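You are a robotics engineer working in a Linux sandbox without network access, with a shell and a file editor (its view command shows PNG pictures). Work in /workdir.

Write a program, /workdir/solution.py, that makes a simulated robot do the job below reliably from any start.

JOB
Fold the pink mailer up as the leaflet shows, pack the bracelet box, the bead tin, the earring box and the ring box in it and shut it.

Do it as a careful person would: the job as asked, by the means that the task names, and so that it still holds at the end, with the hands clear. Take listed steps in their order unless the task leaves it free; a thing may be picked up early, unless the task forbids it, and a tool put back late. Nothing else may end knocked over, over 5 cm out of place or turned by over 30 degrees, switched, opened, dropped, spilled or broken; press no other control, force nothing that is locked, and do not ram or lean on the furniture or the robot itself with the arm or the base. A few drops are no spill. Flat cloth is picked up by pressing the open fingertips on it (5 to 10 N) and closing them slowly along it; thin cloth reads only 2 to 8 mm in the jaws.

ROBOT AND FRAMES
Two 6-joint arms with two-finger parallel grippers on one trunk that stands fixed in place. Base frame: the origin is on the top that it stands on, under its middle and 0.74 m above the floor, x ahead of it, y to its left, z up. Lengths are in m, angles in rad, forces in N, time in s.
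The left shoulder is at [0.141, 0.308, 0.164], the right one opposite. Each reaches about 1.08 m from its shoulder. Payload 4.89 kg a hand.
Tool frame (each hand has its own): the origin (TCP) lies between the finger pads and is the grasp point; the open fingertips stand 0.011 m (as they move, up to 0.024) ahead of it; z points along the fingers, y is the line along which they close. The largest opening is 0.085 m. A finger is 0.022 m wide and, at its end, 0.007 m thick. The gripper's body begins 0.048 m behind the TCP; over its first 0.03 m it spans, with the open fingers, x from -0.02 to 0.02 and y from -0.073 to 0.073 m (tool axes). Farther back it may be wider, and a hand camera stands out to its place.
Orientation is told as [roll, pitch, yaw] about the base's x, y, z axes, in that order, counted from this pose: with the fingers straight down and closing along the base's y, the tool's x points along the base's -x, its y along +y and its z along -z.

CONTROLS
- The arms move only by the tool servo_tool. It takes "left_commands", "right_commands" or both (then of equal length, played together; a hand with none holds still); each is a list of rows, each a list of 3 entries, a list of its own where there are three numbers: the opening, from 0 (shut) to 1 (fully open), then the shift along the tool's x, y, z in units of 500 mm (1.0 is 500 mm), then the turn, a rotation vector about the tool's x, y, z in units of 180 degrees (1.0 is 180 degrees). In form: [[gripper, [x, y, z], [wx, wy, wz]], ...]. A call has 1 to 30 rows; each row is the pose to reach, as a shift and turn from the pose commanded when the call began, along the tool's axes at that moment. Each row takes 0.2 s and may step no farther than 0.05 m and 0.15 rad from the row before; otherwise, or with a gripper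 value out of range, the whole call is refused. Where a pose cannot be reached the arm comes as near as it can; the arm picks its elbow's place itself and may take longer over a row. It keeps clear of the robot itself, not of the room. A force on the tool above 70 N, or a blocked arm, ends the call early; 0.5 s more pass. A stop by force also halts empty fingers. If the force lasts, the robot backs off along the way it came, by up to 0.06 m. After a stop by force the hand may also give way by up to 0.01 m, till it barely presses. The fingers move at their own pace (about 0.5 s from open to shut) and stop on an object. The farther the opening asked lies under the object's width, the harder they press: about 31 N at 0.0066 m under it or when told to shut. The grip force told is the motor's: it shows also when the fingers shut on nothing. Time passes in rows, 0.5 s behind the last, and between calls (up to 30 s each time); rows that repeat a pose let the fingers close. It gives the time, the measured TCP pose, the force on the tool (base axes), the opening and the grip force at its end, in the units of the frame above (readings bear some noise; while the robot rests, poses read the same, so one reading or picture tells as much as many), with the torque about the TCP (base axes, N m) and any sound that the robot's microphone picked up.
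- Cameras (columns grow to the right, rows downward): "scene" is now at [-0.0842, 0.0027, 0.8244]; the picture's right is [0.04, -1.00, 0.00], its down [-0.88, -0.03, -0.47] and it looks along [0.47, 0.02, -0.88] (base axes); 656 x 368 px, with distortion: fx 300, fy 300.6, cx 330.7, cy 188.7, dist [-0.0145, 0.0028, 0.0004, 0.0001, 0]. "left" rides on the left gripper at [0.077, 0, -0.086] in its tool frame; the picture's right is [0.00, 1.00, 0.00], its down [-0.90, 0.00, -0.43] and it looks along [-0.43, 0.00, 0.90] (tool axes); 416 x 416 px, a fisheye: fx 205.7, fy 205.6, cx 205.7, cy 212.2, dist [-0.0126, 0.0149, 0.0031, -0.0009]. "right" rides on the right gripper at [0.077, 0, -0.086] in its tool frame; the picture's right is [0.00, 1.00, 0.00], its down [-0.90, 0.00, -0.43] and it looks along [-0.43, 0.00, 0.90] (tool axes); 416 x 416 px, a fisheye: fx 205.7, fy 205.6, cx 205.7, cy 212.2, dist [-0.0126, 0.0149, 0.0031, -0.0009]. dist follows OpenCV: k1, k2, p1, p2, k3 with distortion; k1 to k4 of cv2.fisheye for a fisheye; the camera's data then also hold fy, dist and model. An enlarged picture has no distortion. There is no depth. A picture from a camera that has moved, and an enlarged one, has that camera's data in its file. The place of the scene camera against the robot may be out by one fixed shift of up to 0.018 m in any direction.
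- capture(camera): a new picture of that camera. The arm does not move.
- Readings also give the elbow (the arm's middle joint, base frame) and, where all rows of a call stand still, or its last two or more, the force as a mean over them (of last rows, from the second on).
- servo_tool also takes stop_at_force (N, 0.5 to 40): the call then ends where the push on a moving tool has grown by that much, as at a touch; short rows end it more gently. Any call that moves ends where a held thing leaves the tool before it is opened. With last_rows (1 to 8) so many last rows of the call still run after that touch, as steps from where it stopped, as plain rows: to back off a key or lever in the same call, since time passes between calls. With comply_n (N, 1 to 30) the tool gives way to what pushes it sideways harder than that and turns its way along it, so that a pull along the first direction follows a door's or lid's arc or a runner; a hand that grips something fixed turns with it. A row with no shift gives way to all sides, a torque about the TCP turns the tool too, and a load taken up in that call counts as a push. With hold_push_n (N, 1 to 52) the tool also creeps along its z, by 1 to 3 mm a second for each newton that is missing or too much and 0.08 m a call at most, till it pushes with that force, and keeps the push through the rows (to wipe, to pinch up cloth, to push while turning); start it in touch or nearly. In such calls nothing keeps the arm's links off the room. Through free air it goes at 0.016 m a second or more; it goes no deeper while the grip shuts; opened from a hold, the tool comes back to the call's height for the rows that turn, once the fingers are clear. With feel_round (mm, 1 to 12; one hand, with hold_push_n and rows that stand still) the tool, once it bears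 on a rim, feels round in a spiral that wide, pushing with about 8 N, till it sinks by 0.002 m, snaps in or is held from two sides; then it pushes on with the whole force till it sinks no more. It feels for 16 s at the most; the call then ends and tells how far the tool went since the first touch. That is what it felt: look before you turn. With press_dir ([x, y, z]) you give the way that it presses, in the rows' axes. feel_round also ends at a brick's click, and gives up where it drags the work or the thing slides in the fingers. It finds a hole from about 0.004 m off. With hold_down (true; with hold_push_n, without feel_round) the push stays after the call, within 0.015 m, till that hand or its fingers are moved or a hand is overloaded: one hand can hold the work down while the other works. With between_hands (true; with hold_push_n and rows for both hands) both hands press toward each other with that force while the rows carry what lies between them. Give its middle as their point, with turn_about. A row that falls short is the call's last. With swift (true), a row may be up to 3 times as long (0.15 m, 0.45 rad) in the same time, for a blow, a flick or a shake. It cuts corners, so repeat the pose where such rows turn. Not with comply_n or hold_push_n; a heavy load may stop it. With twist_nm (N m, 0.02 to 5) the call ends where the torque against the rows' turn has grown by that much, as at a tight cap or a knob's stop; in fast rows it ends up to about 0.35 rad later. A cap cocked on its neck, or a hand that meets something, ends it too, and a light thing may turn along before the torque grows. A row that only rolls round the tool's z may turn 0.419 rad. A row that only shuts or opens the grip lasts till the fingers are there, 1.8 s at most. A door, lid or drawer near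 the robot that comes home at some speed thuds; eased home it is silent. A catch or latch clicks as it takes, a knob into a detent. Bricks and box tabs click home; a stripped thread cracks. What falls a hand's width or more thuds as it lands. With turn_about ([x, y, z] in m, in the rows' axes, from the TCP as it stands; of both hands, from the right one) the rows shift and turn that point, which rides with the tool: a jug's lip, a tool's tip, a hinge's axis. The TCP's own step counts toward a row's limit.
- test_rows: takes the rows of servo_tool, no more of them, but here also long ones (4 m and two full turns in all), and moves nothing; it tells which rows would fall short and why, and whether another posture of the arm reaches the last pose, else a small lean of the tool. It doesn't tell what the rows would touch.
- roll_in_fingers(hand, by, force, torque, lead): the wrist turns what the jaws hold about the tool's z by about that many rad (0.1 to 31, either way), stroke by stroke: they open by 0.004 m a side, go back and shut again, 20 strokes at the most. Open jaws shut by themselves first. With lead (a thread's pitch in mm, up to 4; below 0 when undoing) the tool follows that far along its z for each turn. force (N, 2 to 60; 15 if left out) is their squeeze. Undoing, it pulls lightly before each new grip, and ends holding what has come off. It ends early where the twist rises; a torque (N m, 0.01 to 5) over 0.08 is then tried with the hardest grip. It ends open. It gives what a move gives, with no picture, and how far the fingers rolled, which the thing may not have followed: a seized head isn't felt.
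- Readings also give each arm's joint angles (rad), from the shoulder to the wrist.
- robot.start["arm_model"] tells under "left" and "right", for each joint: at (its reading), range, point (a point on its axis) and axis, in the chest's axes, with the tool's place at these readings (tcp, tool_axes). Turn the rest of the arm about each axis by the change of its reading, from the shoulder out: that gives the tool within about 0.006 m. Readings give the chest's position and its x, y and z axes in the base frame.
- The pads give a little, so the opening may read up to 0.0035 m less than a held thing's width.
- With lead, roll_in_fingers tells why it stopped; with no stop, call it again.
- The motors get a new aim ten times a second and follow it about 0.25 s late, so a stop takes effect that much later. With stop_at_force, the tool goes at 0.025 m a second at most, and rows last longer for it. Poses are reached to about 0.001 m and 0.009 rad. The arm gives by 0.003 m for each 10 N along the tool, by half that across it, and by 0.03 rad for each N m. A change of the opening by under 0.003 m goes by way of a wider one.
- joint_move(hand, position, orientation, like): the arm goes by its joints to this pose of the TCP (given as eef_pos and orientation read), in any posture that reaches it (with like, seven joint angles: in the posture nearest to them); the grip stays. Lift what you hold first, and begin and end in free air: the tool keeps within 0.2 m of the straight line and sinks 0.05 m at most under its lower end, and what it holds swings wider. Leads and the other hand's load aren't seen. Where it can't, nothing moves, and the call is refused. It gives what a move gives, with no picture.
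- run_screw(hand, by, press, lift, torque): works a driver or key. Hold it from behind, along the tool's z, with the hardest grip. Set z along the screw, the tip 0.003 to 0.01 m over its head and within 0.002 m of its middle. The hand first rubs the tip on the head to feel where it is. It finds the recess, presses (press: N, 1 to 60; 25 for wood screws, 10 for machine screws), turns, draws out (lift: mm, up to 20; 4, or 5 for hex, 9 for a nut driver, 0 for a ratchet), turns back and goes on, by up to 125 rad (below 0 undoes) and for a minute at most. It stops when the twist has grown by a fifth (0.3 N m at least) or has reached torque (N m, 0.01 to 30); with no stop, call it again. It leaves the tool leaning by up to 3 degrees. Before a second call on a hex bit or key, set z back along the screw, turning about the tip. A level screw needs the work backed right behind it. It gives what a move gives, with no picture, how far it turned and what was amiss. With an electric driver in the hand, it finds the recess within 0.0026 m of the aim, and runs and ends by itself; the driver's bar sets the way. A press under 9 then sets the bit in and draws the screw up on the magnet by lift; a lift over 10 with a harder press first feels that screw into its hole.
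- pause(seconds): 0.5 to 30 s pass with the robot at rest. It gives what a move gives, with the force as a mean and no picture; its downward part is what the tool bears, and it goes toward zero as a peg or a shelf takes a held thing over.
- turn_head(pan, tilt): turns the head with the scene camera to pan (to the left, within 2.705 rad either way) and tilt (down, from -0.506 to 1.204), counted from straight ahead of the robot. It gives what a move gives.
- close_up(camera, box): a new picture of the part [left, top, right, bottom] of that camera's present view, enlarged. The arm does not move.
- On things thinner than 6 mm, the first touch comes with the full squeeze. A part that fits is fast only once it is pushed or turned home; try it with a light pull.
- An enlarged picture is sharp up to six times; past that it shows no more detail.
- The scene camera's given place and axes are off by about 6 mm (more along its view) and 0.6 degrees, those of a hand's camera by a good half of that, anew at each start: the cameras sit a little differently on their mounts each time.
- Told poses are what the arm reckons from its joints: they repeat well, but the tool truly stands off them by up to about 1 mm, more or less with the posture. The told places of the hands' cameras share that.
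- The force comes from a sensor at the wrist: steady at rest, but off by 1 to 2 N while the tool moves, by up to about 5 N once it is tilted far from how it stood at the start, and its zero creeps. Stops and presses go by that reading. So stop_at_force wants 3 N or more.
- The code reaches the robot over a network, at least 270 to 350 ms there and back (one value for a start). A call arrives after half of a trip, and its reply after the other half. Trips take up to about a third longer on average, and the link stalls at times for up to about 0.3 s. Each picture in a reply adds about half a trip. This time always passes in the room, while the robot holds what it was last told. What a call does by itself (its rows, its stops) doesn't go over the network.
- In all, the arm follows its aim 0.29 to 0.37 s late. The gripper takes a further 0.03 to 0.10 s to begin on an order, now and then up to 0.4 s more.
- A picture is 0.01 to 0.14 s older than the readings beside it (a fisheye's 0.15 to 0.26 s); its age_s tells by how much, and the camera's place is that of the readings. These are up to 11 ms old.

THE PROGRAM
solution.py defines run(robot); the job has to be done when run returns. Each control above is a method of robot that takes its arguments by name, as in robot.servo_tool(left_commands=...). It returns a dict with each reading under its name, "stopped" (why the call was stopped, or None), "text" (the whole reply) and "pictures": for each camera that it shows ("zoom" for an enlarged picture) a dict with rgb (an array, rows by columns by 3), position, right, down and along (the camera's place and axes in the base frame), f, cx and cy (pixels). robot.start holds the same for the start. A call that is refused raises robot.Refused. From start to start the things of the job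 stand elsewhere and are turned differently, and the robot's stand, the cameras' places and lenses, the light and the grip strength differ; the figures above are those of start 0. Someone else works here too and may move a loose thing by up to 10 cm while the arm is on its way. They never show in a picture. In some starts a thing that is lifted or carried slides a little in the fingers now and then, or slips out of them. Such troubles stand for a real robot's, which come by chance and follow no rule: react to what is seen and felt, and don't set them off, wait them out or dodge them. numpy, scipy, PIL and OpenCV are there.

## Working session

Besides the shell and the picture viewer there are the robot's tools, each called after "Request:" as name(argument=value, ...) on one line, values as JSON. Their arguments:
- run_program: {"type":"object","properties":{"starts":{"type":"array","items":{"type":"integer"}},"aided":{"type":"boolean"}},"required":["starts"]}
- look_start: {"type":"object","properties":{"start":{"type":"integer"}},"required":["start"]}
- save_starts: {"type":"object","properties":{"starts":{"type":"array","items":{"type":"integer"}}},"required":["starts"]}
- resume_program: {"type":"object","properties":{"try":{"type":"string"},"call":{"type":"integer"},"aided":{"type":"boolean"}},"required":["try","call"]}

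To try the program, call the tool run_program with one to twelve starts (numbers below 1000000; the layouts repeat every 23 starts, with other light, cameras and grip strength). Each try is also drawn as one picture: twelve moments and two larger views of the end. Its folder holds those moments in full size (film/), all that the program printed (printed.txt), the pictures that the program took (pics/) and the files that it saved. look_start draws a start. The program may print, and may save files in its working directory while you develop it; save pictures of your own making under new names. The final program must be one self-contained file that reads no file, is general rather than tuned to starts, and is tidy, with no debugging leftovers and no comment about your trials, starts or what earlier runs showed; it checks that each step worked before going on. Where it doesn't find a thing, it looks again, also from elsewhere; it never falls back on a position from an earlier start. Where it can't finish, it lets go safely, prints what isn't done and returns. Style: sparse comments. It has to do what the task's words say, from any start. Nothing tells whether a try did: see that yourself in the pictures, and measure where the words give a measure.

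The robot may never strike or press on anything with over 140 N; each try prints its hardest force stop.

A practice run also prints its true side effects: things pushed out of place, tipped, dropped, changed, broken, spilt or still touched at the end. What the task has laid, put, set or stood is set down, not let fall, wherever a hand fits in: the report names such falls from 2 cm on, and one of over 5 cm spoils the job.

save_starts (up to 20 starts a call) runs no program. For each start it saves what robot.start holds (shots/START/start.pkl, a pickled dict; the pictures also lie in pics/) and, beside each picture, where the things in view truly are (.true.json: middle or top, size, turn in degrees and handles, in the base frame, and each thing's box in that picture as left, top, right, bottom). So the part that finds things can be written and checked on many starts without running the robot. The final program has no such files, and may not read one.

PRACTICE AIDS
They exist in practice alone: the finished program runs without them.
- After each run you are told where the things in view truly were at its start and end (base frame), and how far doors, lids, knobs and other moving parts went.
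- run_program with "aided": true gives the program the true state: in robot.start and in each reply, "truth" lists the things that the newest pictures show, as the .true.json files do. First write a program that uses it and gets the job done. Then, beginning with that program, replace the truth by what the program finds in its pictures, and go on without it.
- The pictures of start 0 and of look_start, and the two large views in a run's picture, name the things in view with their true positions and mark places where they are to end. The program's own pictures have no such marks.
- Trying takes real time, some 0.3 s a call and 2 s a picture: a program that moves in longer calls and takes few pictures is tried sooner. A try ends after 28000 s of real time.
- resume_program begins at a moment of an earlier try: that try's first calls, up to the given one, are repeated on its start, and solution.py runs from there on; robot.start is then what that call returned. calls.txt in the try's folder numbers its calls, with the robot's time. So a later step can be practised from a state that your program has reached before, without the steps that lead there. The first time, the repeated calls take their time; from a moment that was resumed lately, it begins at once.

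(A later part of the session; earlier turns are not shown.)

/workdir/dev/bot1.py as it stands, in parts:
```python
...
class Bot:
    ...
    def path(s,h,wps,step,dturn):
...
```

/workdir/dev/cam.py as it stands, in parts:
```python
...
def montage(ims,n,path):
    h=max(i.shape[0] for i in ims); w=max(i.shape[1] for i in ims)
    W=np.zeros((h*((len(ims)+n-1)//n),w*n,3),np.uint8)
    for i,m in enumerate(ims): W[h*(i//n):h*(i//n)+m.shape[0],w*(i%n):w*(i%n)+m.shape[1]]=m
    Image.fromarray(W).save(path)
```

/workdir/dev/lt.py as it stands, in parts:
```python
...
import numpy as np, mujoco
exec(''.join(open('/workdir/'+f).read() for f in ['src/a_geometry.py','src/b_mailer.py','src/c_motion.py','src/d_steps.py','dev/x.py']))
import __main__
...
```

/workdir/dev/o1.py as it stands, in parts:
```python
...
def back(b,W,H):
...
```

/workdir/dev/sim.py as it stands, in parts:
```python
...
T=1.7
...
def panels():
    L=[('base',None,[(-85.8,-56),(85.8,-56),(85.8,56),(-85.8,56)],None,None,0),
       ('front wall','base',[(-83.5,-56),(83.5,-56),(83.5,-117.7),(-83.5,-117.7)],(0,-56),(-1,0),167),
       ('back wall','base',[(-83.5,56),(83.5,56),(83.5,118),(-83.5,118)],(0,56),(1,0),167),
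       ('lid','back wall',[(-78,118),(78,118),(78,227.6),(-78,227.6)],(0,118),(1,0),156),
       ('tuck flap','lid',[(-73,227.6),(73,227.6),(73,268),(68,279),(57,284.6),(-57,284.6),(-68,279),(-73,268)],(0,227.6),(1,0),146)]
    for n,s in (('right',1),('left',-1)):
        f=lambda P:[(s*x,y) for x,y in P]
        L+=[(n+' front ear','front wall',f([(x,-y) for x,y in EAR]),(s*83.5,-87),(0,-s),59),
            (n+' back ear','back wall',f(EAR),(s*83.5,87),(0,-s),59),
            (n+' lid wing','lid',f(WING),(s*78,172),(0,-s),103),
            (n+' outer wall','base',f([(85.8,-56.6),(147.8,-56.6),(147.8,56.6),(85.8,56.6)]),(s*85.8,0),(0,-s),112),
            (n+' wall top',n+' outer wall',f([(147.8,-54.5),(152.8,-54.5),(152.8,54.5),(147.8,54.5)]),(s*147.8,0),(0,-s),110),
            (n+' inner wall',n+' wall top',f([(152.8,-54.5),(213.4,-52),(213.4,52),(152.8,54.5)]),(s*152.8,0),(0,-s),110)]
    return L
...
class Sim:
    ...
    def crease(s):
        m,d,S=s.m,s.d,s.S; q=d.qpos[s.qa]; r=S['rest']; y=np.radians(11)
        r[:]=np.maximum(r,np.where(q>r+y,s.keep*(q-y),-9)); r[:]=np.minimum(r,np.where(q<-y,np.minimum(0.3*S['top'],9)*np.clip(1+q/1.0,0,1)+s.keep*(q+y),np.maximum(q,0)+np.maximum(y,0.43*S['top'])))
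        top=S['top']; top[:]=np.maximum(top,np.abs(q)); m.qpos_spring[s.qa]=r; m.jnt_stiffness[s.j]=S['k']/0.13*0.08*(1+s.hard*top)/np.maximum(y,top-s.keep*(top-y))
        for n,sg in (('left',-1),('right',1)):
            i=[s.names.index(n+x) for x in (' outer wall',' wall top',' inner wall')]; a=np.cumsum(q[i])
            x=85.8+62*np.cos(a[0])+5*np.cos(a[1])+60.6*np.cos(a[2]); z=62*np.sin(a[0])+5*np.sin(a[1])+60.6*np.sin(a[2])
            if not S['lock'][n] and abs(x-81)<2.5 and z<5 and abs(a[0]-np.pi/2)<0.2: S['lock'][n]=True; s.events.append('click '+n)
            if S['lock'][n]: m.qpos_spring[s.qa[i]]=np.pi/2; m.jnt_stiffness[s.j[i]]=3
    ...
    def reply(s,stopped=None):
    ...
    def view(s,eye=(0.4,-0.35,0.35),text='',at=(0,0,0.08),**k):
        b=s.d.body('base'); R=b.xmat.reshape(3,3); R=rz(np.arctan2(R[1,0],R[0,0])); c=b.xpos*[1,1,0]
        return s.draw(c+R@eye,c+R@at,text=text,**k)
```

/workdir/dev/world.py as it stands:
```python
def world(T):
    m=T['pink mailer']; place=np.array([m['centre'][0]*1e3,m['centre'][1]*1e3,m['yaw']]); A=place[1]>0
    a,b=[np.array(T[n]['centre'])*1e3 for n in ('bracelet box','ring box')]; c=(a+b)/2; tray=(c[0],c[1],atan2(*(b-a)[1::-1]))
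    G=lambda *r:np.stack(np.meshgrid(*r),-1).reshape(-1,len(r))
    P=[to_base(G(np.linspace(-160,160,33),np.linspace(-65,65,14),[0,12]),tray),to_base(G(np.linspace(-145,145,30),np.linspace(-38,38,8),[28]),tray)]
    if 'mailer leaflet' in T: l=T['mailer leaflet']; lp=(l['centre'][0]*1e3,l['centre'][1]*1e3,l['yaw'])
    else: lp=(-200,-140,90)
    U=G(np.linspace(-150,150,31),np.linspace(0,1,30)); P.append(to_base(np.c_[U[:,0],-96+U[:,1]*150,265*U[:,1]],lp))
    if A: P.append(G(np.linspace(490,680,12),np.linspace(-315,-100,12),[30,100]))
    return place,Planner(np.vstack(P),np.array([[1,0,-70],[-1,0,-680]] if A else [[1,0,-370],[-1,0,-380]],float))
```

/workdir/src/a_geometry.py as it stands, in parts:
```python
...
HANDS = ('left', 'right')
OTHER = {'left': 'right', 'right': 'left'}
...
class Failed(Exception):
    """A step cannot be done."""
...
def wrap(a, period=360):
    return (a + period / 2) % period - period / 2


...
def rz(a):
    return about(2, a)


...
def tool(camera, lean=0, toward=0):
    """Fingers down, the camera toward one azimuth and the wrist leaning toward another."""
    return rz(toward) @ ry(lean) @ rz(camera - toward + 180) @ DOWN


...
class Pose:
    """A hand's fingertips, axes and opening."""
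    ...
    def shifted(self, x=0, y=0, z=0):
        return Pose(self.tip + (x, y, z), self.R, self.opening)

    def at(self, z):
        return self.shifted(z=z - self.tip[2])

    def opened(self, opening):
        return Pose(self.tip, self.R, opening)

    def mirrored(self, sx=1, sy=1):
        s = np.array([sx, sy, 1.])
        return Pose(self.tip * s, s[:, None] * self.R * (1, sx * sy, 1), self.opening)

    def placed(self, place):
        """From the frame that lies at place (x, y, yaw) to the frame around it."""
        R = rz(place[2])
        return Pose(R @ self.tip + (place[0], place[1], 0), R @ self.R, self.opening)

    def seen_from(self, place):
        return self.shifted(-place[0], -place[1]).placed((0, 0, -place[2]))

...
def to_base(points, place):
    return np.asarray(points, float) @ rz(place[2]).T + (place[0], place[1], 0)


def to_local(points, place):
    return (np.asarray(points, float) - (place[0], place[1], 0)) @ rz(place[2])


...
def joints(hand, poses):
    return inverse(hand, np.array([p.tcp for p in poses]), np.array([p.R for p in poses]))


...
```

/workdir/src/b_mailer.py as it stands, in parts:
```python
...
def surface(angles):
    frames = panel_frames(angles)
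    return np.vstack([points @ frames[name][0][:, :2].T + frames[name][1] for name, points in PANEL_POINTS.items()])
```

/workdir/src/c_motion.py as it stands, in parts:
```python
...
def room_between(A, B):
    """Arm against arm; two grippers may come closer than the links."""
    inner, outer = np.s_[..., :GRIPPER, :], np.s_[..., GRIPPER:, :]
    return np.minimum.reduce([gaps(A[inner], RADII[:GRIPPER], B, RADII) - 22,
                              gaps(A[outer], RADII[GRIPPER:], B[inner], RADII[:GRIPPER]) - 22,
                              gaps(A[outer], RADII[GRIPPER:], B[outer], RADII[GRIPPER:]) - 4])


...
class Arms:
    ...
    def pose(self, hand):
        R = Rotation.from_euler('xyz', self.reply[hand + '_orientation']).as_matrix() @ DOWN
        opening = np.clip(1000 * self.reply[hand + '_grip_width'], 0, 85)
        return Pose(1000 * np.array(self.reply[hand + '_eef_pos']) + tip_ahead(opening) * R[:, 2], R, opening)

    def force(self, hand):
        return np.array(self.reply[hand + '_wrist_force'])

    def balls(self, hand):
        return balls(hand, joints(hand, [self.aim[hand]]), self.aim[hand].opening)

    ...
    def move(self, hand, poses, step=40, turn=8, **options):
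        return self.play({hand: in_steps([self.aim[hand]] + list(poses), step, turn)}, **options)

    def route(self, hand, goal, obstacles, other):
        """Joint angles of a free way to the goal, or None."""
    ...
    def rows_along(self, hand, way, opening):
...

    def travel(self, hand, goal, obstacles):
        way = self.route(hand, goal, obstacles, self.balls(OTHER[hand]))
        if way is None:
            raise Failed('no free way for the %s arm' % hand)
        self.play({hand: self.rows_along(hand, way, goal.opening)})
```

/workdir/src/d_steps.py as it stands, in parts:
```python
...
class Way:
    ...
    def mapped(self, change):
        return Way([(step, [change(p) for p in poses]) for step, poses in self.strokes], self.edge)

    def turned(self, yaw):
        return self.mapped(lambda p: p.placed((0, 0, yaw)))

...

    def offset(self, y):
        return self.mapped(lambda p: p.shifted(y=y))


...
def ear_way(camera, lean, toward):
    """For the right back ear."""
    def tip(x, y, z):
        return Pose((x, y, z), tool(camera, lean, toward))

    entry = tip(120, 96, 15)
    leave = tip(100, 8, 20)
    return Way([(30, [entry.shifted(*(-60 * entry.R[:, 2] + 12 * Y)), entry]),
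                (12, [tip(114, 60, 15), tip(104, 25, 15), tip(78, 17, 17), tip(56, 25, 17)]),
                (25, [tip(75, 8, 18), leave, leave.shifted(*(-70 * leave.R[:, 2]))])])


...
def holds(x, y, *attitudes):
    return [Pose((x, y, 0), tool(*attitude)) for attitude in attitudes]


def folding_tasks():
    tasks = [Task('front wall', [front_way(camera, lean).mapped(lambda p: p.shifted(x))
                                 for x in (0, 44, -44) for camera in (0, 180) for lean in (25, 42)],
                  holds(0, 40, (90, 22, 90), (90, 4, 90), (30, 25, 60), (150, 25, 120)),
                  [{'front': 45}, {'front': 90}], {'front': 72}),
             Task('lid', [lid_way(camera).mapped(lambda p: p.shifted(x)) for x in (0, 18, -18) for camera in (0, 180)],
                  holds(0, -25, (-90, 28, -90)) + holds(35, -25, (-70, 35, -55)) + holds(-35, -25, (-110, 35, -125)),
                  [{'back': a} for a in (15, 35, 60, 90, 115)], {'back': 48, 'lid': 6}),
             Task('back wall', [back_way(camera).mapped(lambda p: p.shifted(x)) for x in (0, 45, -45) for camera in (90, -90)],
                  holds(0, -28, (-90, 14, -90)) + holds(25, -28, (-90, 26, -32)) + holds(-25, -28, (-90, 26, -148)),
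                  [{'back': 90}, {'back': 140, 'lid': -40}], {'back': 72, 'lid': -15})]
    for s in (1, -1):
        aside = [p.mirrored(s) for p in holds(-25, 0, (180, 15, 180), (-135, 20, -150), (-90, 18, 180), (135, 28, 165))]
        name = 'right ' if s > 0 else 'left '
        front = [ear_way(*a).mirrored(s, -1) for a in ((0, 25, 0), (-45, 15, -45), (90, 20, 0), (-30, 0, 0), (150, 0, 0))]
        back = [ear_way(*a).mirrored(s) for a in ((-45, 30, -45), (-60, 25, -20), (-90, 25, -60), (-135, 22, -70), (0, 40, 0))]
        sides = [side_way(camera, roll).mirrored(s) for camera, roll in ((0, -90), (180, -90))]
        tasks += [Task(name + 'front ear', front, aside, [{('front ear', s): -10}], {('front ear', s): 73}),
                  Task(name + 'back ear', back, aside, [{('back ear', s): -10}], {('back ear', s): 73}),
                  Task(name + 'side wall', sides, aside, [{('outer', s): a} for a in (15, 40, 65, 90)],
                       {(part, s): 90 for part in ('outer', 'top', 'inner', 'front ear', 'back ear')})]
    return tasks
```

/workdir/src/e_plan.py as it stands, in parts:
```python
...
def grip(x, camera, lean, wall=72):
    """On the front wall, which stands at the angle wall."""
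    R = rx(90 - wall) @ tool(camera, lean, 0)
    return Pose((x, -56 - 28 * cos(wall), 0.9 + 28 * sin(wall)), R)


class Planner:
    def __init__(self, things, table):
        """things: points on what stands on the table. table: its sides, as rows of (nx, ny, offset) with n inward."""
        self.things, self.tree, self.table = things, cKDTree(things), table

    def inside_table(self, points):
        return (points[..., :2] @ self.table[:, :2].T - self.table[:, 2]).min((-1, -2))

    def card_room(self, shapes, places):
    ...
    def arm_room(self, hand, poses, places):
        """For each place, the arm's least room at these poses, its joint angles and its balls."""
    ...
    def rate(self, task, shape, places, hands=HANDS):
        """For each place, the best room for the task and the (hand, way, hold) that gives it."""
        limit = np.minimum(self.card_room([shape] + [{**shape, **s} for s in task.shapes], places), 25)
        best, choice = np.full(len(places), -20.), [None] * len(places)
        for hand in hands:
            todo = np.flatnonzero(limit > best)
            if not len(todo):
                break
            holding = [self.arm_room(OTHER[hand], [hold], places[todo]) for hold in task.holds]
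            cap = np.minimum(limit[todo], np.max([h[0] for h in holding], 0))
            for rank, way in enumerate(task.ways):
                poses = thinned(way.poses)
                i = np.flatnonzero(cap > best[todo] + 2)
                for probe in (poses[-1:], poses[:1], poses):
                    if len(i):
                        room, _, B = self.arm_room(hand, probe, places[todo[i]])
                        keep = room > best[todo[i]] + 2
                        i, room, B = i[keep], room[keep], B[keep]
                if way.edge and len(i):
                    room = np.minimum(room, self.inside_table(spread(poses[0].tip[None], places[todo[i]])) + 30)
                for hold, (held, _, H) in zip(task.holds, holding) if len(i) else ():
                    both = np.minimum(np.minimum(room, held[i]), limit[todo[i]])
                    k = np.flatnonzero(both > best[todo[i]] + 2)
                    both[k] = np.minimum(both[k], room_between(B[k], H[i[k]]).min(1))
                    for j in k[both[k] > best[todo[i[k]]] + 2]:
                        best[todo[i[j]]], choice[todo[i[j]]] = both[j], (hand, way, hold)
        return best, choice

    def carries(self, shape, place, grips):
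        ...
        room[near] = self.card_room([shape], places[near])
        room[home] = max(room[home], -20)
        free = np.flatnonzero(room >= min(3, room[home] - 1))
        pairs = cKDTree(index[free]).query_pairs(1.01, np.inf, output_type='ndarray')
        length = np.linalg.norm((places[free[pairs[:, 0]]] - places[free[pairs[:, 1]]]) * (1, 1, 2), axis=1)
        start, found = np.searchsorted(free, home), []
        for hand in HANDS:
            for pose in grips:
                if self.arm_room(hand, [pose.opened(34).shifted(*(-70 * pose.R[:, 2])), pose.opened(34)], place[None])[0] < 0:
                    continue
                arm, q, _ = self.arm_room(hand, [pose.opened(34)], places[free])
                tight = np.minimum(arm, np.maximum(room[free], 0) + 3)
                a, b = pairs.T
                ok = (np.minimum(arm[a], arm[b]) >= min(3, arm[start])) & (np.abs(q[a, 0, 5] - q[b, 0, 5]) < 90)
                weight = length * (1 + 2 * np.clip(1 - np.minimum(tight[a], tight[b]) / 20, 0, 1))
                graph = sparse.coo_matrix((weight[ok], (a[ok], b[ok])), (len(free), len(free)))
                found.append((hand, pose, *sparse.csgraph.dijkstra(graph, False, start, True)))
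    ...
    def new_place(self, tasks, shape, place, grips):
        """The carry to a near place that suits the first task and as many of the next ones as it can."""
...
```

View /workdir/m1.png

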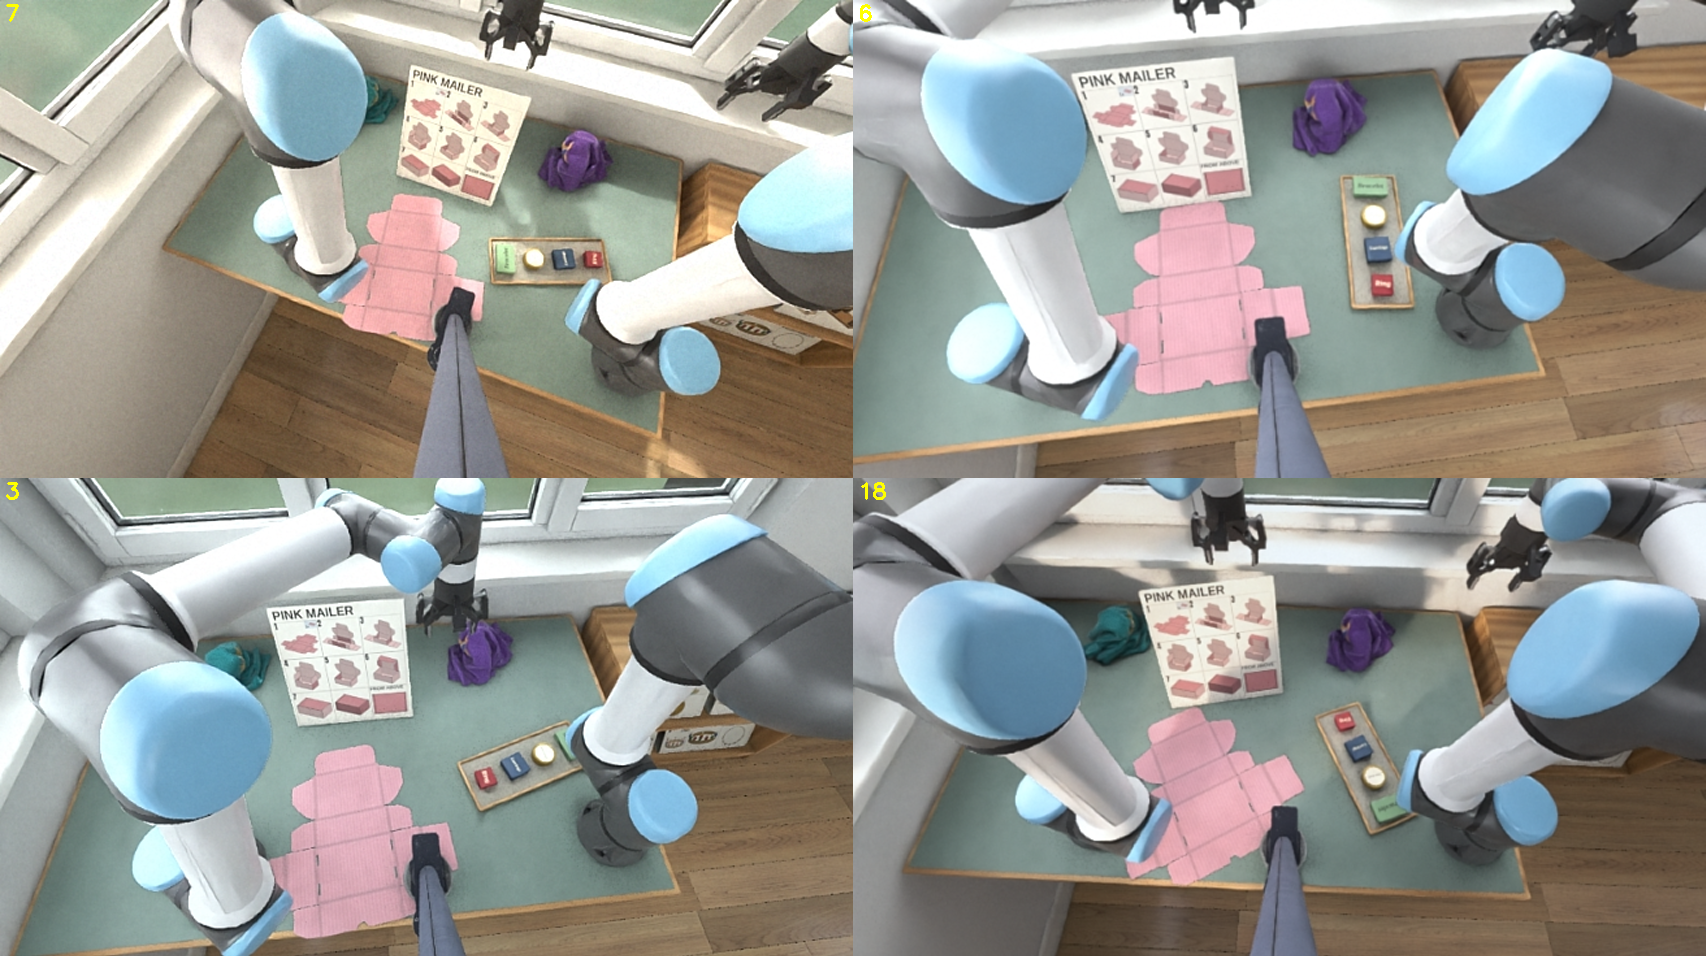

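```bash
cd /workdir && python3 - <<'E'
s=open('src/a_geometry.py').read()
s=s.replace('''    def opened(self, opening):''','''    def back(self, by):
        return self.shifted(*(-by * self.R[:, 2]))

    def opened(self, opening):''')
open('src/a_geometry.py','w').write(s)
s=open('src/d_steps.py').read()
s=s.replace("entry.shifted(*(-60 * entry.R[:, 2] + 12 * Y))","entry.back(75).shifted(y=12)").replace("leave.shifted(*(-70 * leave.R[:, 2]))","leave.back(85)")
s=s.replace('''    def offset(self, y):
        return self.mapped(lambda p: p.shifted(y=y))
''','''    def placed(self, place):
        return self.mapped(lambda p: p.placed(place))
''').replace('''        return self.mapped(lambda p: p.placed((0, 0, yaw)))''','''        return self.placed((0, 0, yaw))''')
open('src/d_steps.py','w').write(s)
s=open('src/e_plan.py').read()
s=s.replace("holding = [self.arm_room(OTHER[hand], [hold], places[todo]) for hold in task.holds]","holding = [self.arm_room(OTHER[hand], [hold, hold.back(95)], places[todo]) for hold in task.holds]")
s=s.replace("room_between(B[k], H[i[k]])","room_between(B[k], H[i[k], :1])")
s=s.replace("pose.opened(34).shifted(*(-70 * pose.R[:, 2]))","pose.opened(34).back(70)")
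s=s.replace('''class Planner:''','''GRIPS = [(x, camera, lean) for camera in (0, 180) for x, lean in ((0, 0), (45, 22), (-45, -22))]


class Planner:''')
open('src/e_plan.py','w').write(s)
E
cat > src/h_job.py <<'E'


# The job.

CARD = 1.7
PARKS = [Pose((x, -y, z), tool(180)) for x, y, z in ((380, 420, 330), (300, 560, 330), (460, 300, 380))]


class Job(Arms):
    def __init__(self, robot):
        super().__init__(robot)
        self.shape, self.place, self.planner = {}, None, None

    def obstacles(self):
        return cKDTree(np.vstack([self.planner.things, to_base(surface(self.shape), self.place)]))

    def park(self, hand):
        for goal in PARKS:
            goal = goal.opened(self.aim[hand].opening).mirrored(1, -1 if hand == 'left' else 1)
            if self.travel(hand, goal, self.obstacles()):
                return True
        return False

    def reach(self, hand, goal, work=()):
        """Goes to the goal. The other arm makes way for that and for the poses of the work."""
        poses = [goal, *work]
        needed = balls(hand, joints(hand, poses), np.array([p.opening for p in poses]))
        if room_between(needed, self.balls(OTHER[hand])).min() > 12 and self.travel(hand, goal, self.obstacles()):
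            return
        if not self.park(OTHER[hand]):
            self.park(hand)
            self.park(OTHER[hand])
        if not self.travel(hand, goal, self.obstacles()):
            raise Failed('no free way for the %s arm' % hand)

    def hold_down(self, hand, hold):
        self.move(hand, [hold.back(6)])
        free = self.force(hand)
        for z in (-2, -3.5, -5):
            self.move(hand, 2 * [hold.at(z)], 10)
            if (self.force(hand) - free)[2] > 8:
                return
        raise Failed('the %s hand finds nothing to hold down' % hand)

    def feel_edge(self, hand, way):
        """How far the flap's edge lies from where the way expects it."""
        probe, touch = way.strokes[0][1][-1], way.strokes[1][1][0]
        out = (touch.tip - probe.tip) * (1, 1, 0)
        out /= np.linalg.norm(out)
        self.move(hand, 2 * [probe.at(-1)], 10)
        z = self.pose(hand).tip[2] - CARD + 0.35
        for start in (4, 10):
            outside = touch.shifted(*((1.2 + start) * out))
            self.move(hand, [self.aim[hand].at(6), outside.at(6), outside.at(z), outside.at(z)], 20)
            if self.pose(hand).tip[2] < z + 0.7:
                break
        free = self.force(hand)
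        for d in np.arange(start - 1, -8, -1):
            self.move(hand, [touch.shifted(*((1.2 + d) * out)).at(z)])
            push = (self.force(hand) - free) @ out
            if push > 1.4:
                return (d + push / 4) * out + z * Z
        raise Failed('felt no edge')

    def perform(self, hand, way, hold):
        helper = OTHER[hand]
        way, hold = way.placed(self.place), hold.placed(self.place)
        self.reach(helper, hold.back(95), [hold])
        self.hold_down(helper, hold)
        if not self.travel(hand, way.poses[0], self.obstacles()):
            self.move(helper, [hold.back(95)])
            self.reach(hand, way.poses[0])
            self.reach(helper, hold.back(95))
            self.hold_down(helper, hold)
        offset = np.zeros(3)
        for i, (step, poses) in enumerate(way.strokes):
            self.move(hand, [p.shifted(*offset) for p in poses], step)
            if way.edge and i == 0:
                offset = self.feel_edge(hand, way)
        self.move(helper, [hold.at(4), hold.back(95)])

    def carry(self, hand, pinch, path):
        """Slides the mailer along the path by its front wall."""
        start = pinch.opened(34).placed(self.place)
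        along = [pinch.placed(place) for place in path]
        self.reach(hand, start.back(70), along)
        self.move(hand, [start], 25)
        self.move(hand, 3 * along[:1], 10)
        self.move(hand, [p.shifted(z=3) for p in along] + along[-1:], 30, 6)
        self.place = path[-1]
        end = along[-1].opened(30)
        self.move(hand, [end, end, end.back(70)], 30)

    def fold(self, tasks):
        task = tasks[0]
        room, choice = self.planner.rate(task, self.shape, self.place[None])
        if room[0] < 2 and self.shape:
            self.carry(*self.planner.new_place(tasks, self.shape, self.place, [grip(*g) for g in GRIPS]))
            self.locate()
            room, choice = self.planner.rate(task, self.shape, self.place[None])
        if choice[0] is None:
            raise Failed('no room for the ' + task.name)
        self.perform(*choice[0])
        self.shape.update(task.after)
        self.locate()
E
python3 - <<'E'
s=open('/workdir/src/c_motion.py').read()
s=s[:s.index('    def travel')]+'''    def travel(self, hand, goal, obstacles):
        way = self.route(hand, goal, obstacles, self.balls(OTHER[hand]))
        if way is not None:
            self.play({hand: self.rows_along(hand, way, goal.opening)})
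        return way is not None
'''
open('/workdir/src/c_motion.py','w').write(s)
E
cp dev/x.py dev/x_old.py; sed -i 's#dev/x.py#dev/x_old.py#' dev/lt.py
cat > dev/x.py <<'E'

# ---- practice harness
import time, pickle, sys, traceback
LOG=open('log.txt','w')
def log(*a): print(*a,file=LOG,flush=True)
np.set_printoptions(precision=1,suppress=True,linewidth=200)
RESUME=None
NAMES={'front wall':'front','back wall':'back','lid':'lid','tuck flap':'tuck'}
for _n,_s in (('right',1),('left',-1)):
    for _a,_b in (('front ear','front ear'),('back ear','back ear'),('lid wing','wing'),('outer wall','outer'),('wall top','top'),('inner wall','inner')): NAMES[_n+' '+_a]=(_b,_s)
def _pack(v):
    if isinstance(v,Pose): return ('POSE',v.tip,v.R,v.opening)
    if isinstance(v,Planner): return ('PLANNER',v.things.astype(np.float16),v.table)
    if isinstance(v,dict): return {k:_pack(x) for k,x in v.items() if k not in('pictures','truth')}
    return v
def _unpack(v):
    if isinstance(v,tuple) and v and isinstance(v[0],str) and v[0]=='POSE': return Pose(*v[1:])
    if isinstance(v,tuple) and v and isinstance(v[0],str) and v[0]=='PLANNER': return Planner(v[1].astype(float),v[2])
    if isinstance(v,dict): return {k:_unpack(x) for k,x in v.items()}
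    return v
class Bot(Job):
    hook=None; QUIET=('travel',)
    def __init__(s,robot):
        s.n=0; s.T={}; s.angles={}; s.said={}; s.seen={}; s.step=0
        if RESUME: s.__dict__.update(_unpack(pickle.loads(RESUME))); s.robot=robot; s.random=np.random.default_rng(0); s.note(robot.start)
        else: Job.__init__(s,robot); s.note(robot.start)
        s.t0=time.time(); s.states={}; s.texts=[]; s.moved=HANDS
    def call(s,c,**kw):
        r=Arms.call(s,c,**kw); s.n+=1; s.note(r); s.texts.append(r['text']); return r
    def note(s,r):
        s.seen={t['name']:t for t in r.get('truth',[])}; s.T.update(s.seen)
        for n,t in s.seen.items():
            if 'now' in t and n[12:] in NAMES: s.angles[NAMES[n[12:]]]=t['now']
    def true(s): m=s.T['pink mailer']; return np.array([m['centre'][0]*1000,m['centre'][1]*1000,m['yaw']])
    def play(s,paths,**kw):
        f=sys._getframe(1)
        while f.f_code.co_name in('move','play'): f=f.f_back
        s.moved=list(paths)
        try: return Job.play(s,paths,**kw)
        finally: s.show(f.f_code.co_name)
    def keep(s):
        s.states[s.n]=_pack({k:v for k,v in s.__dict__.items() if k not in('robot','states','texts','hook','random','t0')}); pickle.dump(s.states,open('states.pkl','wb'))
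    def show(s,tag=''):
        ab=lambda n:''.join(w[0] for w in n.split()[2:]); place=s.place if s.place is not None else np.zeros(3); off=''
        if 'pink mailer' in s.T: m=s.T['pink mailer']; off='[%.0f %.0f %.0f %.0f]%s'%(*to_local(np.array(m['centre'])*1000,place),wrap(s.true()[2]-place[2]),m.get('tilt') or '')
        ch={n:t['now'] for n,t in sorted(s.seen.items()) if 'now' in t and abs(t['now']-s.said.get(n,0))>1.5}; s.said.update(ch)
        odd=[l for l in dict.fromkeys('\n'.join(s.texts).split('\n')) if l and not l.startswith(('clock','left_','right_','chest','head','left joints','right joints','stops so'))]; s.texts=[]
        log(s.n,tag,'t%.0f/%.0f'%(s.reply['clock'],time.time()-s.t0),off,' '.join('%s=%.0f'%(ab(n),v) for n,v in ch.items()),
            '|',*['%s%s F%s w%.0f'%(h[0],np.round(s.pose(h).seen_from(place).tip,1),np.round(s.force(h)@rz(place[2]),1),s.pose(h).opening) for h in s.moved])
        for l in odd: log('    >',l[:190])
        s.keep()
        if s.hook: s.hook(tag)
    def do(s,h,poses,step=40,**kw): return s.move(h,[p.placed(s.place) for p in poses],step,**kw)
    def here(s,h): return s.aim[h].seen_from(s.place)
    def snap(s,cam): s.call('capture',camera=cam)
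    def zoom(s,size=190,at=(0,0,60)):
        p=s.cam; d=to_base(at,s.place)/1000-p['position']; z=d@p['along']; u,v=p['cx']+p['f']*(d@p['right'])/z,p['cy']+p['f']*(d@p['down'])/z
        u=np.clip(u,size/2,656-size/2); v=np.clip(v,size*.28,368-size*.28)
        s.call('close_up',camera='scene',box=[int(u-size/2),int(v-size*0.28),int(u+size/2),int(v+size*0.28)])
class Aided(Bot):
    def survey(s):
        s.cam={k:np.array(v) for k,v in s.robot.start['pictures']['scene'].items() if k!='rgb'}; s.place,s.planner=world(s.T)
    def locate(s): s.place=s.true(); log('   place',s.place); s.keep()
def run(robot,hook=None):
    b=BOT(robot); b.hook=hook
    try: script(b)
    except Failed as e: log('FAILED',e)
    except Exception: log(traceback.format_exc())
BOT=Aided
E
cat > dev/lrun.py <<'E'
import sys,time,glob; sys.path.insert(0,'/workdir/dev')
def source(*fs): return ''.join(open(f).read() for f in sorted(glob.glob('/workdir/src/*.py'))+['/workdir/dev/'+f for f in ('x.py','world.py')+fs])
def load(*fs):
    g={}; exec(compile(source(*fs),'prog','exec'),g); return g
def film(s,tags,eye=(0.4,-0.35,0.35),**k):
    ims=[]
    def hook(t):
        if tags is None or any(t.startswith(x) for x in tags): ims.append(s.view(eye,t,**k))
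    return ims,hook
if __name__=='__main__':
    from sim import Sim; from cam import montage
    eye=eval(sys.argv[4]) if len(sys.argv)>4 else (0.15,-0.5,0.3)
    g=load(*sys.argv[1].split(',')); s=Sim(int(sys.argv[2]),mu_pad=0.6,free=True); ims,hook=film(s,sys.argv[3].split(','),eye,at=(0.03,0.0,0.08),w=320,h=260,f=480)
    try: g['run'](s,hook)
    finally:
        if ims: montage(ims[-24:],4,'/workdir/m1.png')
E
cat > dev/r1.py <<'E'
def script(b):
    if not RESUME: b.survey()
    tasks=folding_tasks()
    while b.step<len(tasks):
        log('==',tasks[b.step].name); b.fold(tasks[b.step:]); b.step+=1; b.keep()
E
time dev/py dev/lrun.py r1.py 12 none; cut -c1-200 log.txt | grep -v -e feel_edge
```

```text
== front wall
1 travel t2/0 [0 0 1 0]  | r[ 0.  46.6 94.8] F[0. 0. 0.] w0
2 hold_down t4/1 [0 0 1 0]  | r[ 0.  40.4  6. ] F[0. 0. 0.] w0
3 hold_down t5/1 [0 0 1 0]  | r[-0.  40.2  2. ] F[-0.  0. 14.] w0
5 travel t11/2 [0 0 1 0]  | l[   0.6 -116.3   60. ] F[0. 0. 0.] w51
6 perform t12/2 [0 0 1 0]  | l[   0.6 -116.3    5. ] F[0. 0. 0.] w51
14 perform t24/5 [-0 1 2 0]1 fw=46 | l[  -0.6 -105.6   35.3] F[-0.1 -2.1 -0.1] w51
15 perform t25/5 [-0 1 3 0]2 bw=2 | l[  -0.6 -104.2   36.4] F[-0.1 -2.  -0.1] w51
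16 perform t28/6 [-0 2 1 0] bw=0 fw=136 lfe=-6 rfe=-6 | l[  0.  -31.1  28.8] F[ 0.6 -4.5  3.3] w51
17 perform t30/6 [-0 2 1 0] fw=71 lfe=-0 rfe=-0 | l[  0.  -81.8  95.5] F[-0. -0. -0.] w51
18 perform t31/6 [-0 2 1 0]  | r[ 0.  46.6 94.8] F[-0.  0.  0.] w0
   place [ 245.4 -132.1   93. ]
== lid
19 travel t34/23 [0 0 1 0]  | l[  0.  -86.3  94.1] F[-0. -0. -0.] w34
20 carry t36/23 [0 0 1 0]  | l[  0.  -64.6  27.5] F[-0. -0. -0.] w34
21 carry t37/24 [0 0 1 0]  | l[  0.  -64.7  27.6] F[ 0.  -0.2  0.4] w1
22 carry t39/24 [-22 -39 1 -0]  | l[ -22.  -103.5   27.6] F[ 0.2 -0.1  0.3] w1
23 carry t41/24 [0 0 1 -0]  | l[  0.  -86.3  94.1] F[ 0. -0.  0.] w30
   place [ 285.3 -152.1   92.9]
24 travel t44/25 [0 0 1 0]  | l[  0.  -69.6  83.9] F[ 0. -0.  0.] w0
25 hold_down t45/25 [0 0 1 0] fw=74 | l[ -0.  -40.4  31.9] F[ 0.  -0.7  1.9] w0
    > stopped
    > touch front wall/left inner
FAILED a move fell short: force
real	0m25.809s
user	0m24.309s
sys	0m1.308s
```

```bash
cd /workdir && python3 - <<'E'
s=open('src/d_steps.py').read()
s=s.replace("holds(0, -25, (-90, 28, -90)) + holds(35, -25, (-70, 35, -55)) + holds(-35, -25, (-110, 35, -125))","holds(0, -10, (-90, 28, -90)) + holds(35, -4, (-70, 35, -55)) + holds(-35, -4, (-110, 35, -125))")
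s=s.replace("holds(0, -28, (-90, 14, -90)) + holds(25, -28, (-90, 26, -32)) + holds(-25, -28, (-90, 26, -148))","holds(0, -27, (-90, 14, -90)) + holds(25, -26, (-90, 26, -32)) + holds(-25, -26, (-90, 26, -148))")
s=s.replace("holds(-25, 0, (180, 15, 180), (-135, 20, -150), (-90, 18, 180), (135, 28, 165))","holds(-25, 0, (180, 15, 180)) + holds(-15, 0, (-135, 20, -150), (-90, 18, 180), (135, 28, 165))")
open('src/d_steps.py','w').write(s)
s=open('dev/sim.py').read()
s=s.replace("(152.8,-54.5),(213.4,-52),(213.4,52),(152.8,54.5)","(152.8,-54.5),(215.2,-52),(215.2,52),(152.8,54.5)").replace("abs(x-81)<2.5 and z<5","abs(x-81)<2.5 and z<8")
open('dev/sim_tabs.py','w').write(s)
E
time dev/py dev/lrun.py r1.py 12 none; cut -c1-200 log.txt | grep -v -e feel_edge -e travel | tail -n +14
```

```text
22 carry t39/19 [-22 -39 1 -0]  | l[ -22.  -103.5   27.6] F[ 0.2 -0.1  0.3] w1
23 carry t41/20 [0 0 1 -0]  | l[  0.  -86.3  94.1] F[ 0. -0.  0.] w30
   place [ 285.3 -152.1   92.9]
25 hold_down t45/20 [0 0 1 0]  | l[  0.  -13.3   6.6] F[-0.  -1.1  4.7] w0
26 hold_down t46/20 [0 0 1 0]  | l[ -0.  -12.1   6.3] F[-0.  -2.8 31.4] w0
29 perform t54/21 [0 1 1 0]  | r[ -0.6 283.2   5. ] F[-0.  0.  0.] w51
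36 perform t64/23 [0 0 1 0] bw=7 l=6 tf=3 | r[  0.6 287.4  35.6] F[ 0.   0.6 -0.2] w51
37 perform t67/23 [0 -0 1 0] bw=34 l=16 | r[  0.6 219.8 148.7] F[-0.1  0.4 -0.2] w51
38 perform t72/24 [0 -0 1 0] bw=40 l=10 tf=-0 | r[  0.  110.8 246.6] F[-0.  0.  0.] w51
39 perform t74/24 [0 -0 1 0]  | l[  0.  -54.6  83.9] F[-0. -0.  0.] w0
   place [ 285.5 -152.    92.9]
== back wall
41 hold_down t76/24 [0 0 1 0]  | l[  0.  -28.4   5.8] F[-0. -0.  0.] w0
42 hold_down t78/24 [0 0 1 0]  | l[  0.  -27.8   3.8] F[-0.  -0.6 20.8] w0
44 perform t82/25 [0 0 1 0]  | r[ 45.  254.7  56.8] F[-0.  0.  0.] w0
45 perform t85/25 [0 0 1 0] bw=45 l=12 | r[ 45.  127.1  13.6] F[ 0.   0.1 -0. ] w0
    > touch lid/right outer
46 perform t88/26 [0 -1 1 -0] bw=139 lbe=-8 l=-44 rbe=-8 | r[45.1 26.5 26.1] F[ 0.7  8.6 10.8] w0
    > touch back wall/right back, left box/lid, lid/right outer
47 perform t92/26 [0 -1 1 -0] bw=68 lbe=-0 l=-18 rbe=-0 | r[ 45.  249.7 184.8] F[ 0.  0. -0.] w0
    > touch left box/lid, lid/right outer, right outer/tuck flap
48 perform t93/26 [0 -1 1 -0]  | l[  0.  -50.   92.2] F[-0. -0.  0.] w0
   place [ 286.1 -151.9   92.6]
== right front ear
52 hold_down t104/27 [0 0 1 0]  | r[-16.8  -1.    5.6] F[ 0.  0. -0.] w0
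53 hold_down t105/28 [0 0 1 0]  | r[-16.   -0.6   5. ] F[-0.7 -0.4 25.8] w0
55 perform t110/28 [0 0 1 0]  | l[120. -96.  15.] F[ 0. -0.  0.] w0
56 perform t113/29 [0 0 1 0] fw=68 rfe=140 | l[ 56.2 -24.9  17.1] F[0.8 0.6 0.2] w0
    > touch left back/right front ear
57 perform t116/29 [0 0 1 0] fw=71 rfe=74 | l[135.9  -8.   97. ] F[ 0. -0. -0.] w0
58 perform t117/29 [0 0 1 0]  | r[-43.1 -16.2  89.3] F[-0. -0.  0.] w0
   place [ 285.9 -151.8   92.6]
== right back ear
60 hold_down t120/29 [0 0 1 0]  | r[-16.8  -1.    5.6] F[-0. -0.  0.] w0
61 hold_down t121/30 [0 0 1 0]  | r[-16.   -0.6   5. ] F[-0.8 -0.4 25.7] w0
63 perform t125/30 [0 0 1 0] bw=70 rbe=3 | l[120.5  96.   16.1] F[1.9 1.6 4.6] w0
    > touch left back/right back ear, left heel/right back ear
64 perform t128/30 [-1 -2 1 -1] bw=66 rbe=141 | l[56.2 24.9 17.2] F[ 0.9 -0.7  0.6] w0
    > touch left back/right back ear, left box/right lid wing, left heel/right back ear, left outer/right front ear
65 perform t130/31 [-1 -2 1 -1] bw=68 rbe=74 | l[130.  -22.   93.6] F[-0.  0.  0.] w0
    > touch left heel/right front ear, left inner/right front ear, left outer/right front ear
66 perform t132/31 [-1 -2 1 -1]  | r[-43.1 -16.2  89.3] F[-0. -0.  0.] w0
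   place [ 287.8 -152.5   91.5]
== right side wall
68 hold_down t134/31 [0 0 1 0]  | r[-16.8  -1.    5.6] F[-0. -0.  0.] w0
69 hold_down t136/31 [0 0 1 0]  | r[-16.1  -0.6   5. ] F[-0.8 -0.4 25.9] w0
71 perform t139/32 [0 0 1 0]  | l[214.3   0.6   5. ] F[-0.  0.  0.] w51
81 perform t153/34 [-1 0 1 0] riw=7 row=17 rwt=7 | l[208.3  -0.6  33.7] F[ 0.8 -0.  -0.2] w51
82 perform t154/34 [-1 0 1 0] row=43 | l[170.4  -0.6  73.3] F[0.8 0.  0.1] w51
83 perform t157/34 [-1 0 1 0] bw=66 fw=69 rbe=86 rfe=87 row=83 | l[ 97.5  -0.  103.5] F[0.8 0.  0.7] w51
84 perform t161/35 [-1 1 1 0]  | l[117.6   0.   94.6] F[0.7 0.  0.6] w50
    > touch left back/right inner wall
85 perform t163/35 [-2 1 1 1] rbe=91 rfe=90 riw=34 row=89 rwt=48 | l[67.1  0.  63.7] F[1.4 0.1 1.2] w42
    > touch left back/right inner wall
86 perform t164/35 [-2 1 1 1] fw=71 rbe=94 rfe=93 riw=65 rwt=53 | l[67.5  0.  46.2] F[2.1 0.1 1.7] w36
87 perform t166/35 [-2 1 1 1] rbe=89 rfe=89 riw=99 rwt=48 | l[72.6  0.  35. ] F[2.7 0.  1.9] w26
88 perform t167/36 [-3 1 1 0] riw=90 rwt=92 | l[82.8  0.1 32.1] F[11.5  1.1 10.3] w6
    > click right
89 perform t169/36 [-3 1 1 0]  | l[ 81.1  -0.  100. ] F[0. 0. 0.] w25
90 perform t171/36 [-2 2 1 1] fw=69 | r[-43.1 -16.2  89.3] F[-0. -0.  0.] w0
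   place [ 285.7 -154.8   92.2]
== left front ear
92 hold_down t175/37 [3 1 1 1]  | l[26.6 -0.   5.8] F[0. 0. 0.] w0
93 hold_down t176/37 [3 1 1 1] fw=67 | l[25.8  0.   4. ] F[ 0.6  0.  21.5] w0
95 perform t181/38 [3 1 1 1] lfe=-5 | r[-120.1  -96.3   17.1] F[-1.  -2.5  7.5] w0
    > touch left front ear/right outer
96 perform t184/38 [4 2 1 0] fw=74 lfe=151 | r[-56.2 -24.8  17.2] F[-1.4  1.5  0.6] w0
    > touch left front ear/right back, left front ear/right heel, left front ear/right inner, left front ear/right outer
97 perform t187/39 [4 2 1 0] bw=59 lfe=80 | r[-100.   -8.  105.] F[-0. -0. -0.] w0
    > touch left front ear/right heel, left front ear/right inner
98 perform t188/39 [4 1 1 0] fw=72 | l[49.6 -0.  91.8] F[ 0. -0.  0.] w0
   place [ 284.1 -151.    92.4]
== left back ear
100 hold_down t191/39 [-1 -0 1 -0] fw=70 | l[26.6 -0.   5.8] F[ 0. -0.  0.] w0
101 hold_down t192/40 [-1 -0 1 -0] bw=58 | l[25.8 -0.   4. ] F[ 0.6 -0.  21.4] w0
104 perform t200/41 [-0 0 5 -1]5 bw=47 lbe=-2 | r[-122.7   93.5   31.9] F[-11.2  -2.3  61. ] w0
105 perform t203/41 [-0 -0 1 -1] bw=43 fw=65 lbe=-0 lfe=103 | r[-56.  25.  17.] F[-0.3  0.2  0.1] w0
    > touch left front ear/right heel, left front ear/right outer
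106 perform t206/42 [-1 -5 1 3] lfe=80 | r[-110.9  -21.9   98.8] F[-0.  0.  0.] w0
    > touch left front ear/right heel, left front ear/right outer
107 perform t207/42 [-7 -6 1 2] fw=63 | l[49.6 -0.  91.8] F[ 0. -0.  0.] w0
   place [ 290.3 -157.6   94.5]
== left side wall
110 carry t214/53 [-3 -5 1 1] fw=62 | l[  0.  -64.6  27.5] F[ 0. -0.  0.] w34
111 carry t216/53 [-6 -7 10 0]10 bw=41 | l[  0.  -64.6  27.7] F[-0.   0.2  1.1] w1
112 carry t218/53 [-24 -6 10 10]9  | l[ -8.7 -62.1  27.5] F[-0.  -0.1  0. ] w1
113 carry t219/53 [-4 -11 19 1]19  | l[  0.  -86.3  94.1] F[-0.  -0.   0.1] w30
   place [ 301.8 -179.1  105.1]
115 hold_down t222/54 [13 56 1 -0] fw=90 | l[28.4  0.3 14.9] F[ 5.3  1.1 32.3] w1
116 hold_down t223/54 [13 56 1 -0]  | l[26.2 -0.   4.6] F[ 2.7 -0.3 23.6] w1
117 hold_down t225/54 [12 56 1 -0]  | l[25.9 -0.   4. ] F[ 0.4 -0.6 27.3] w1
118 hold_down t226/54 [12 56 1 0]  | l[26.   0.   3.9] F[-0.2 -0.4 32.3] w1
FAILED the left hand finds nothing to hold down
real	0m55.046s
user	0m52.770s
sys	0m2.204s
```

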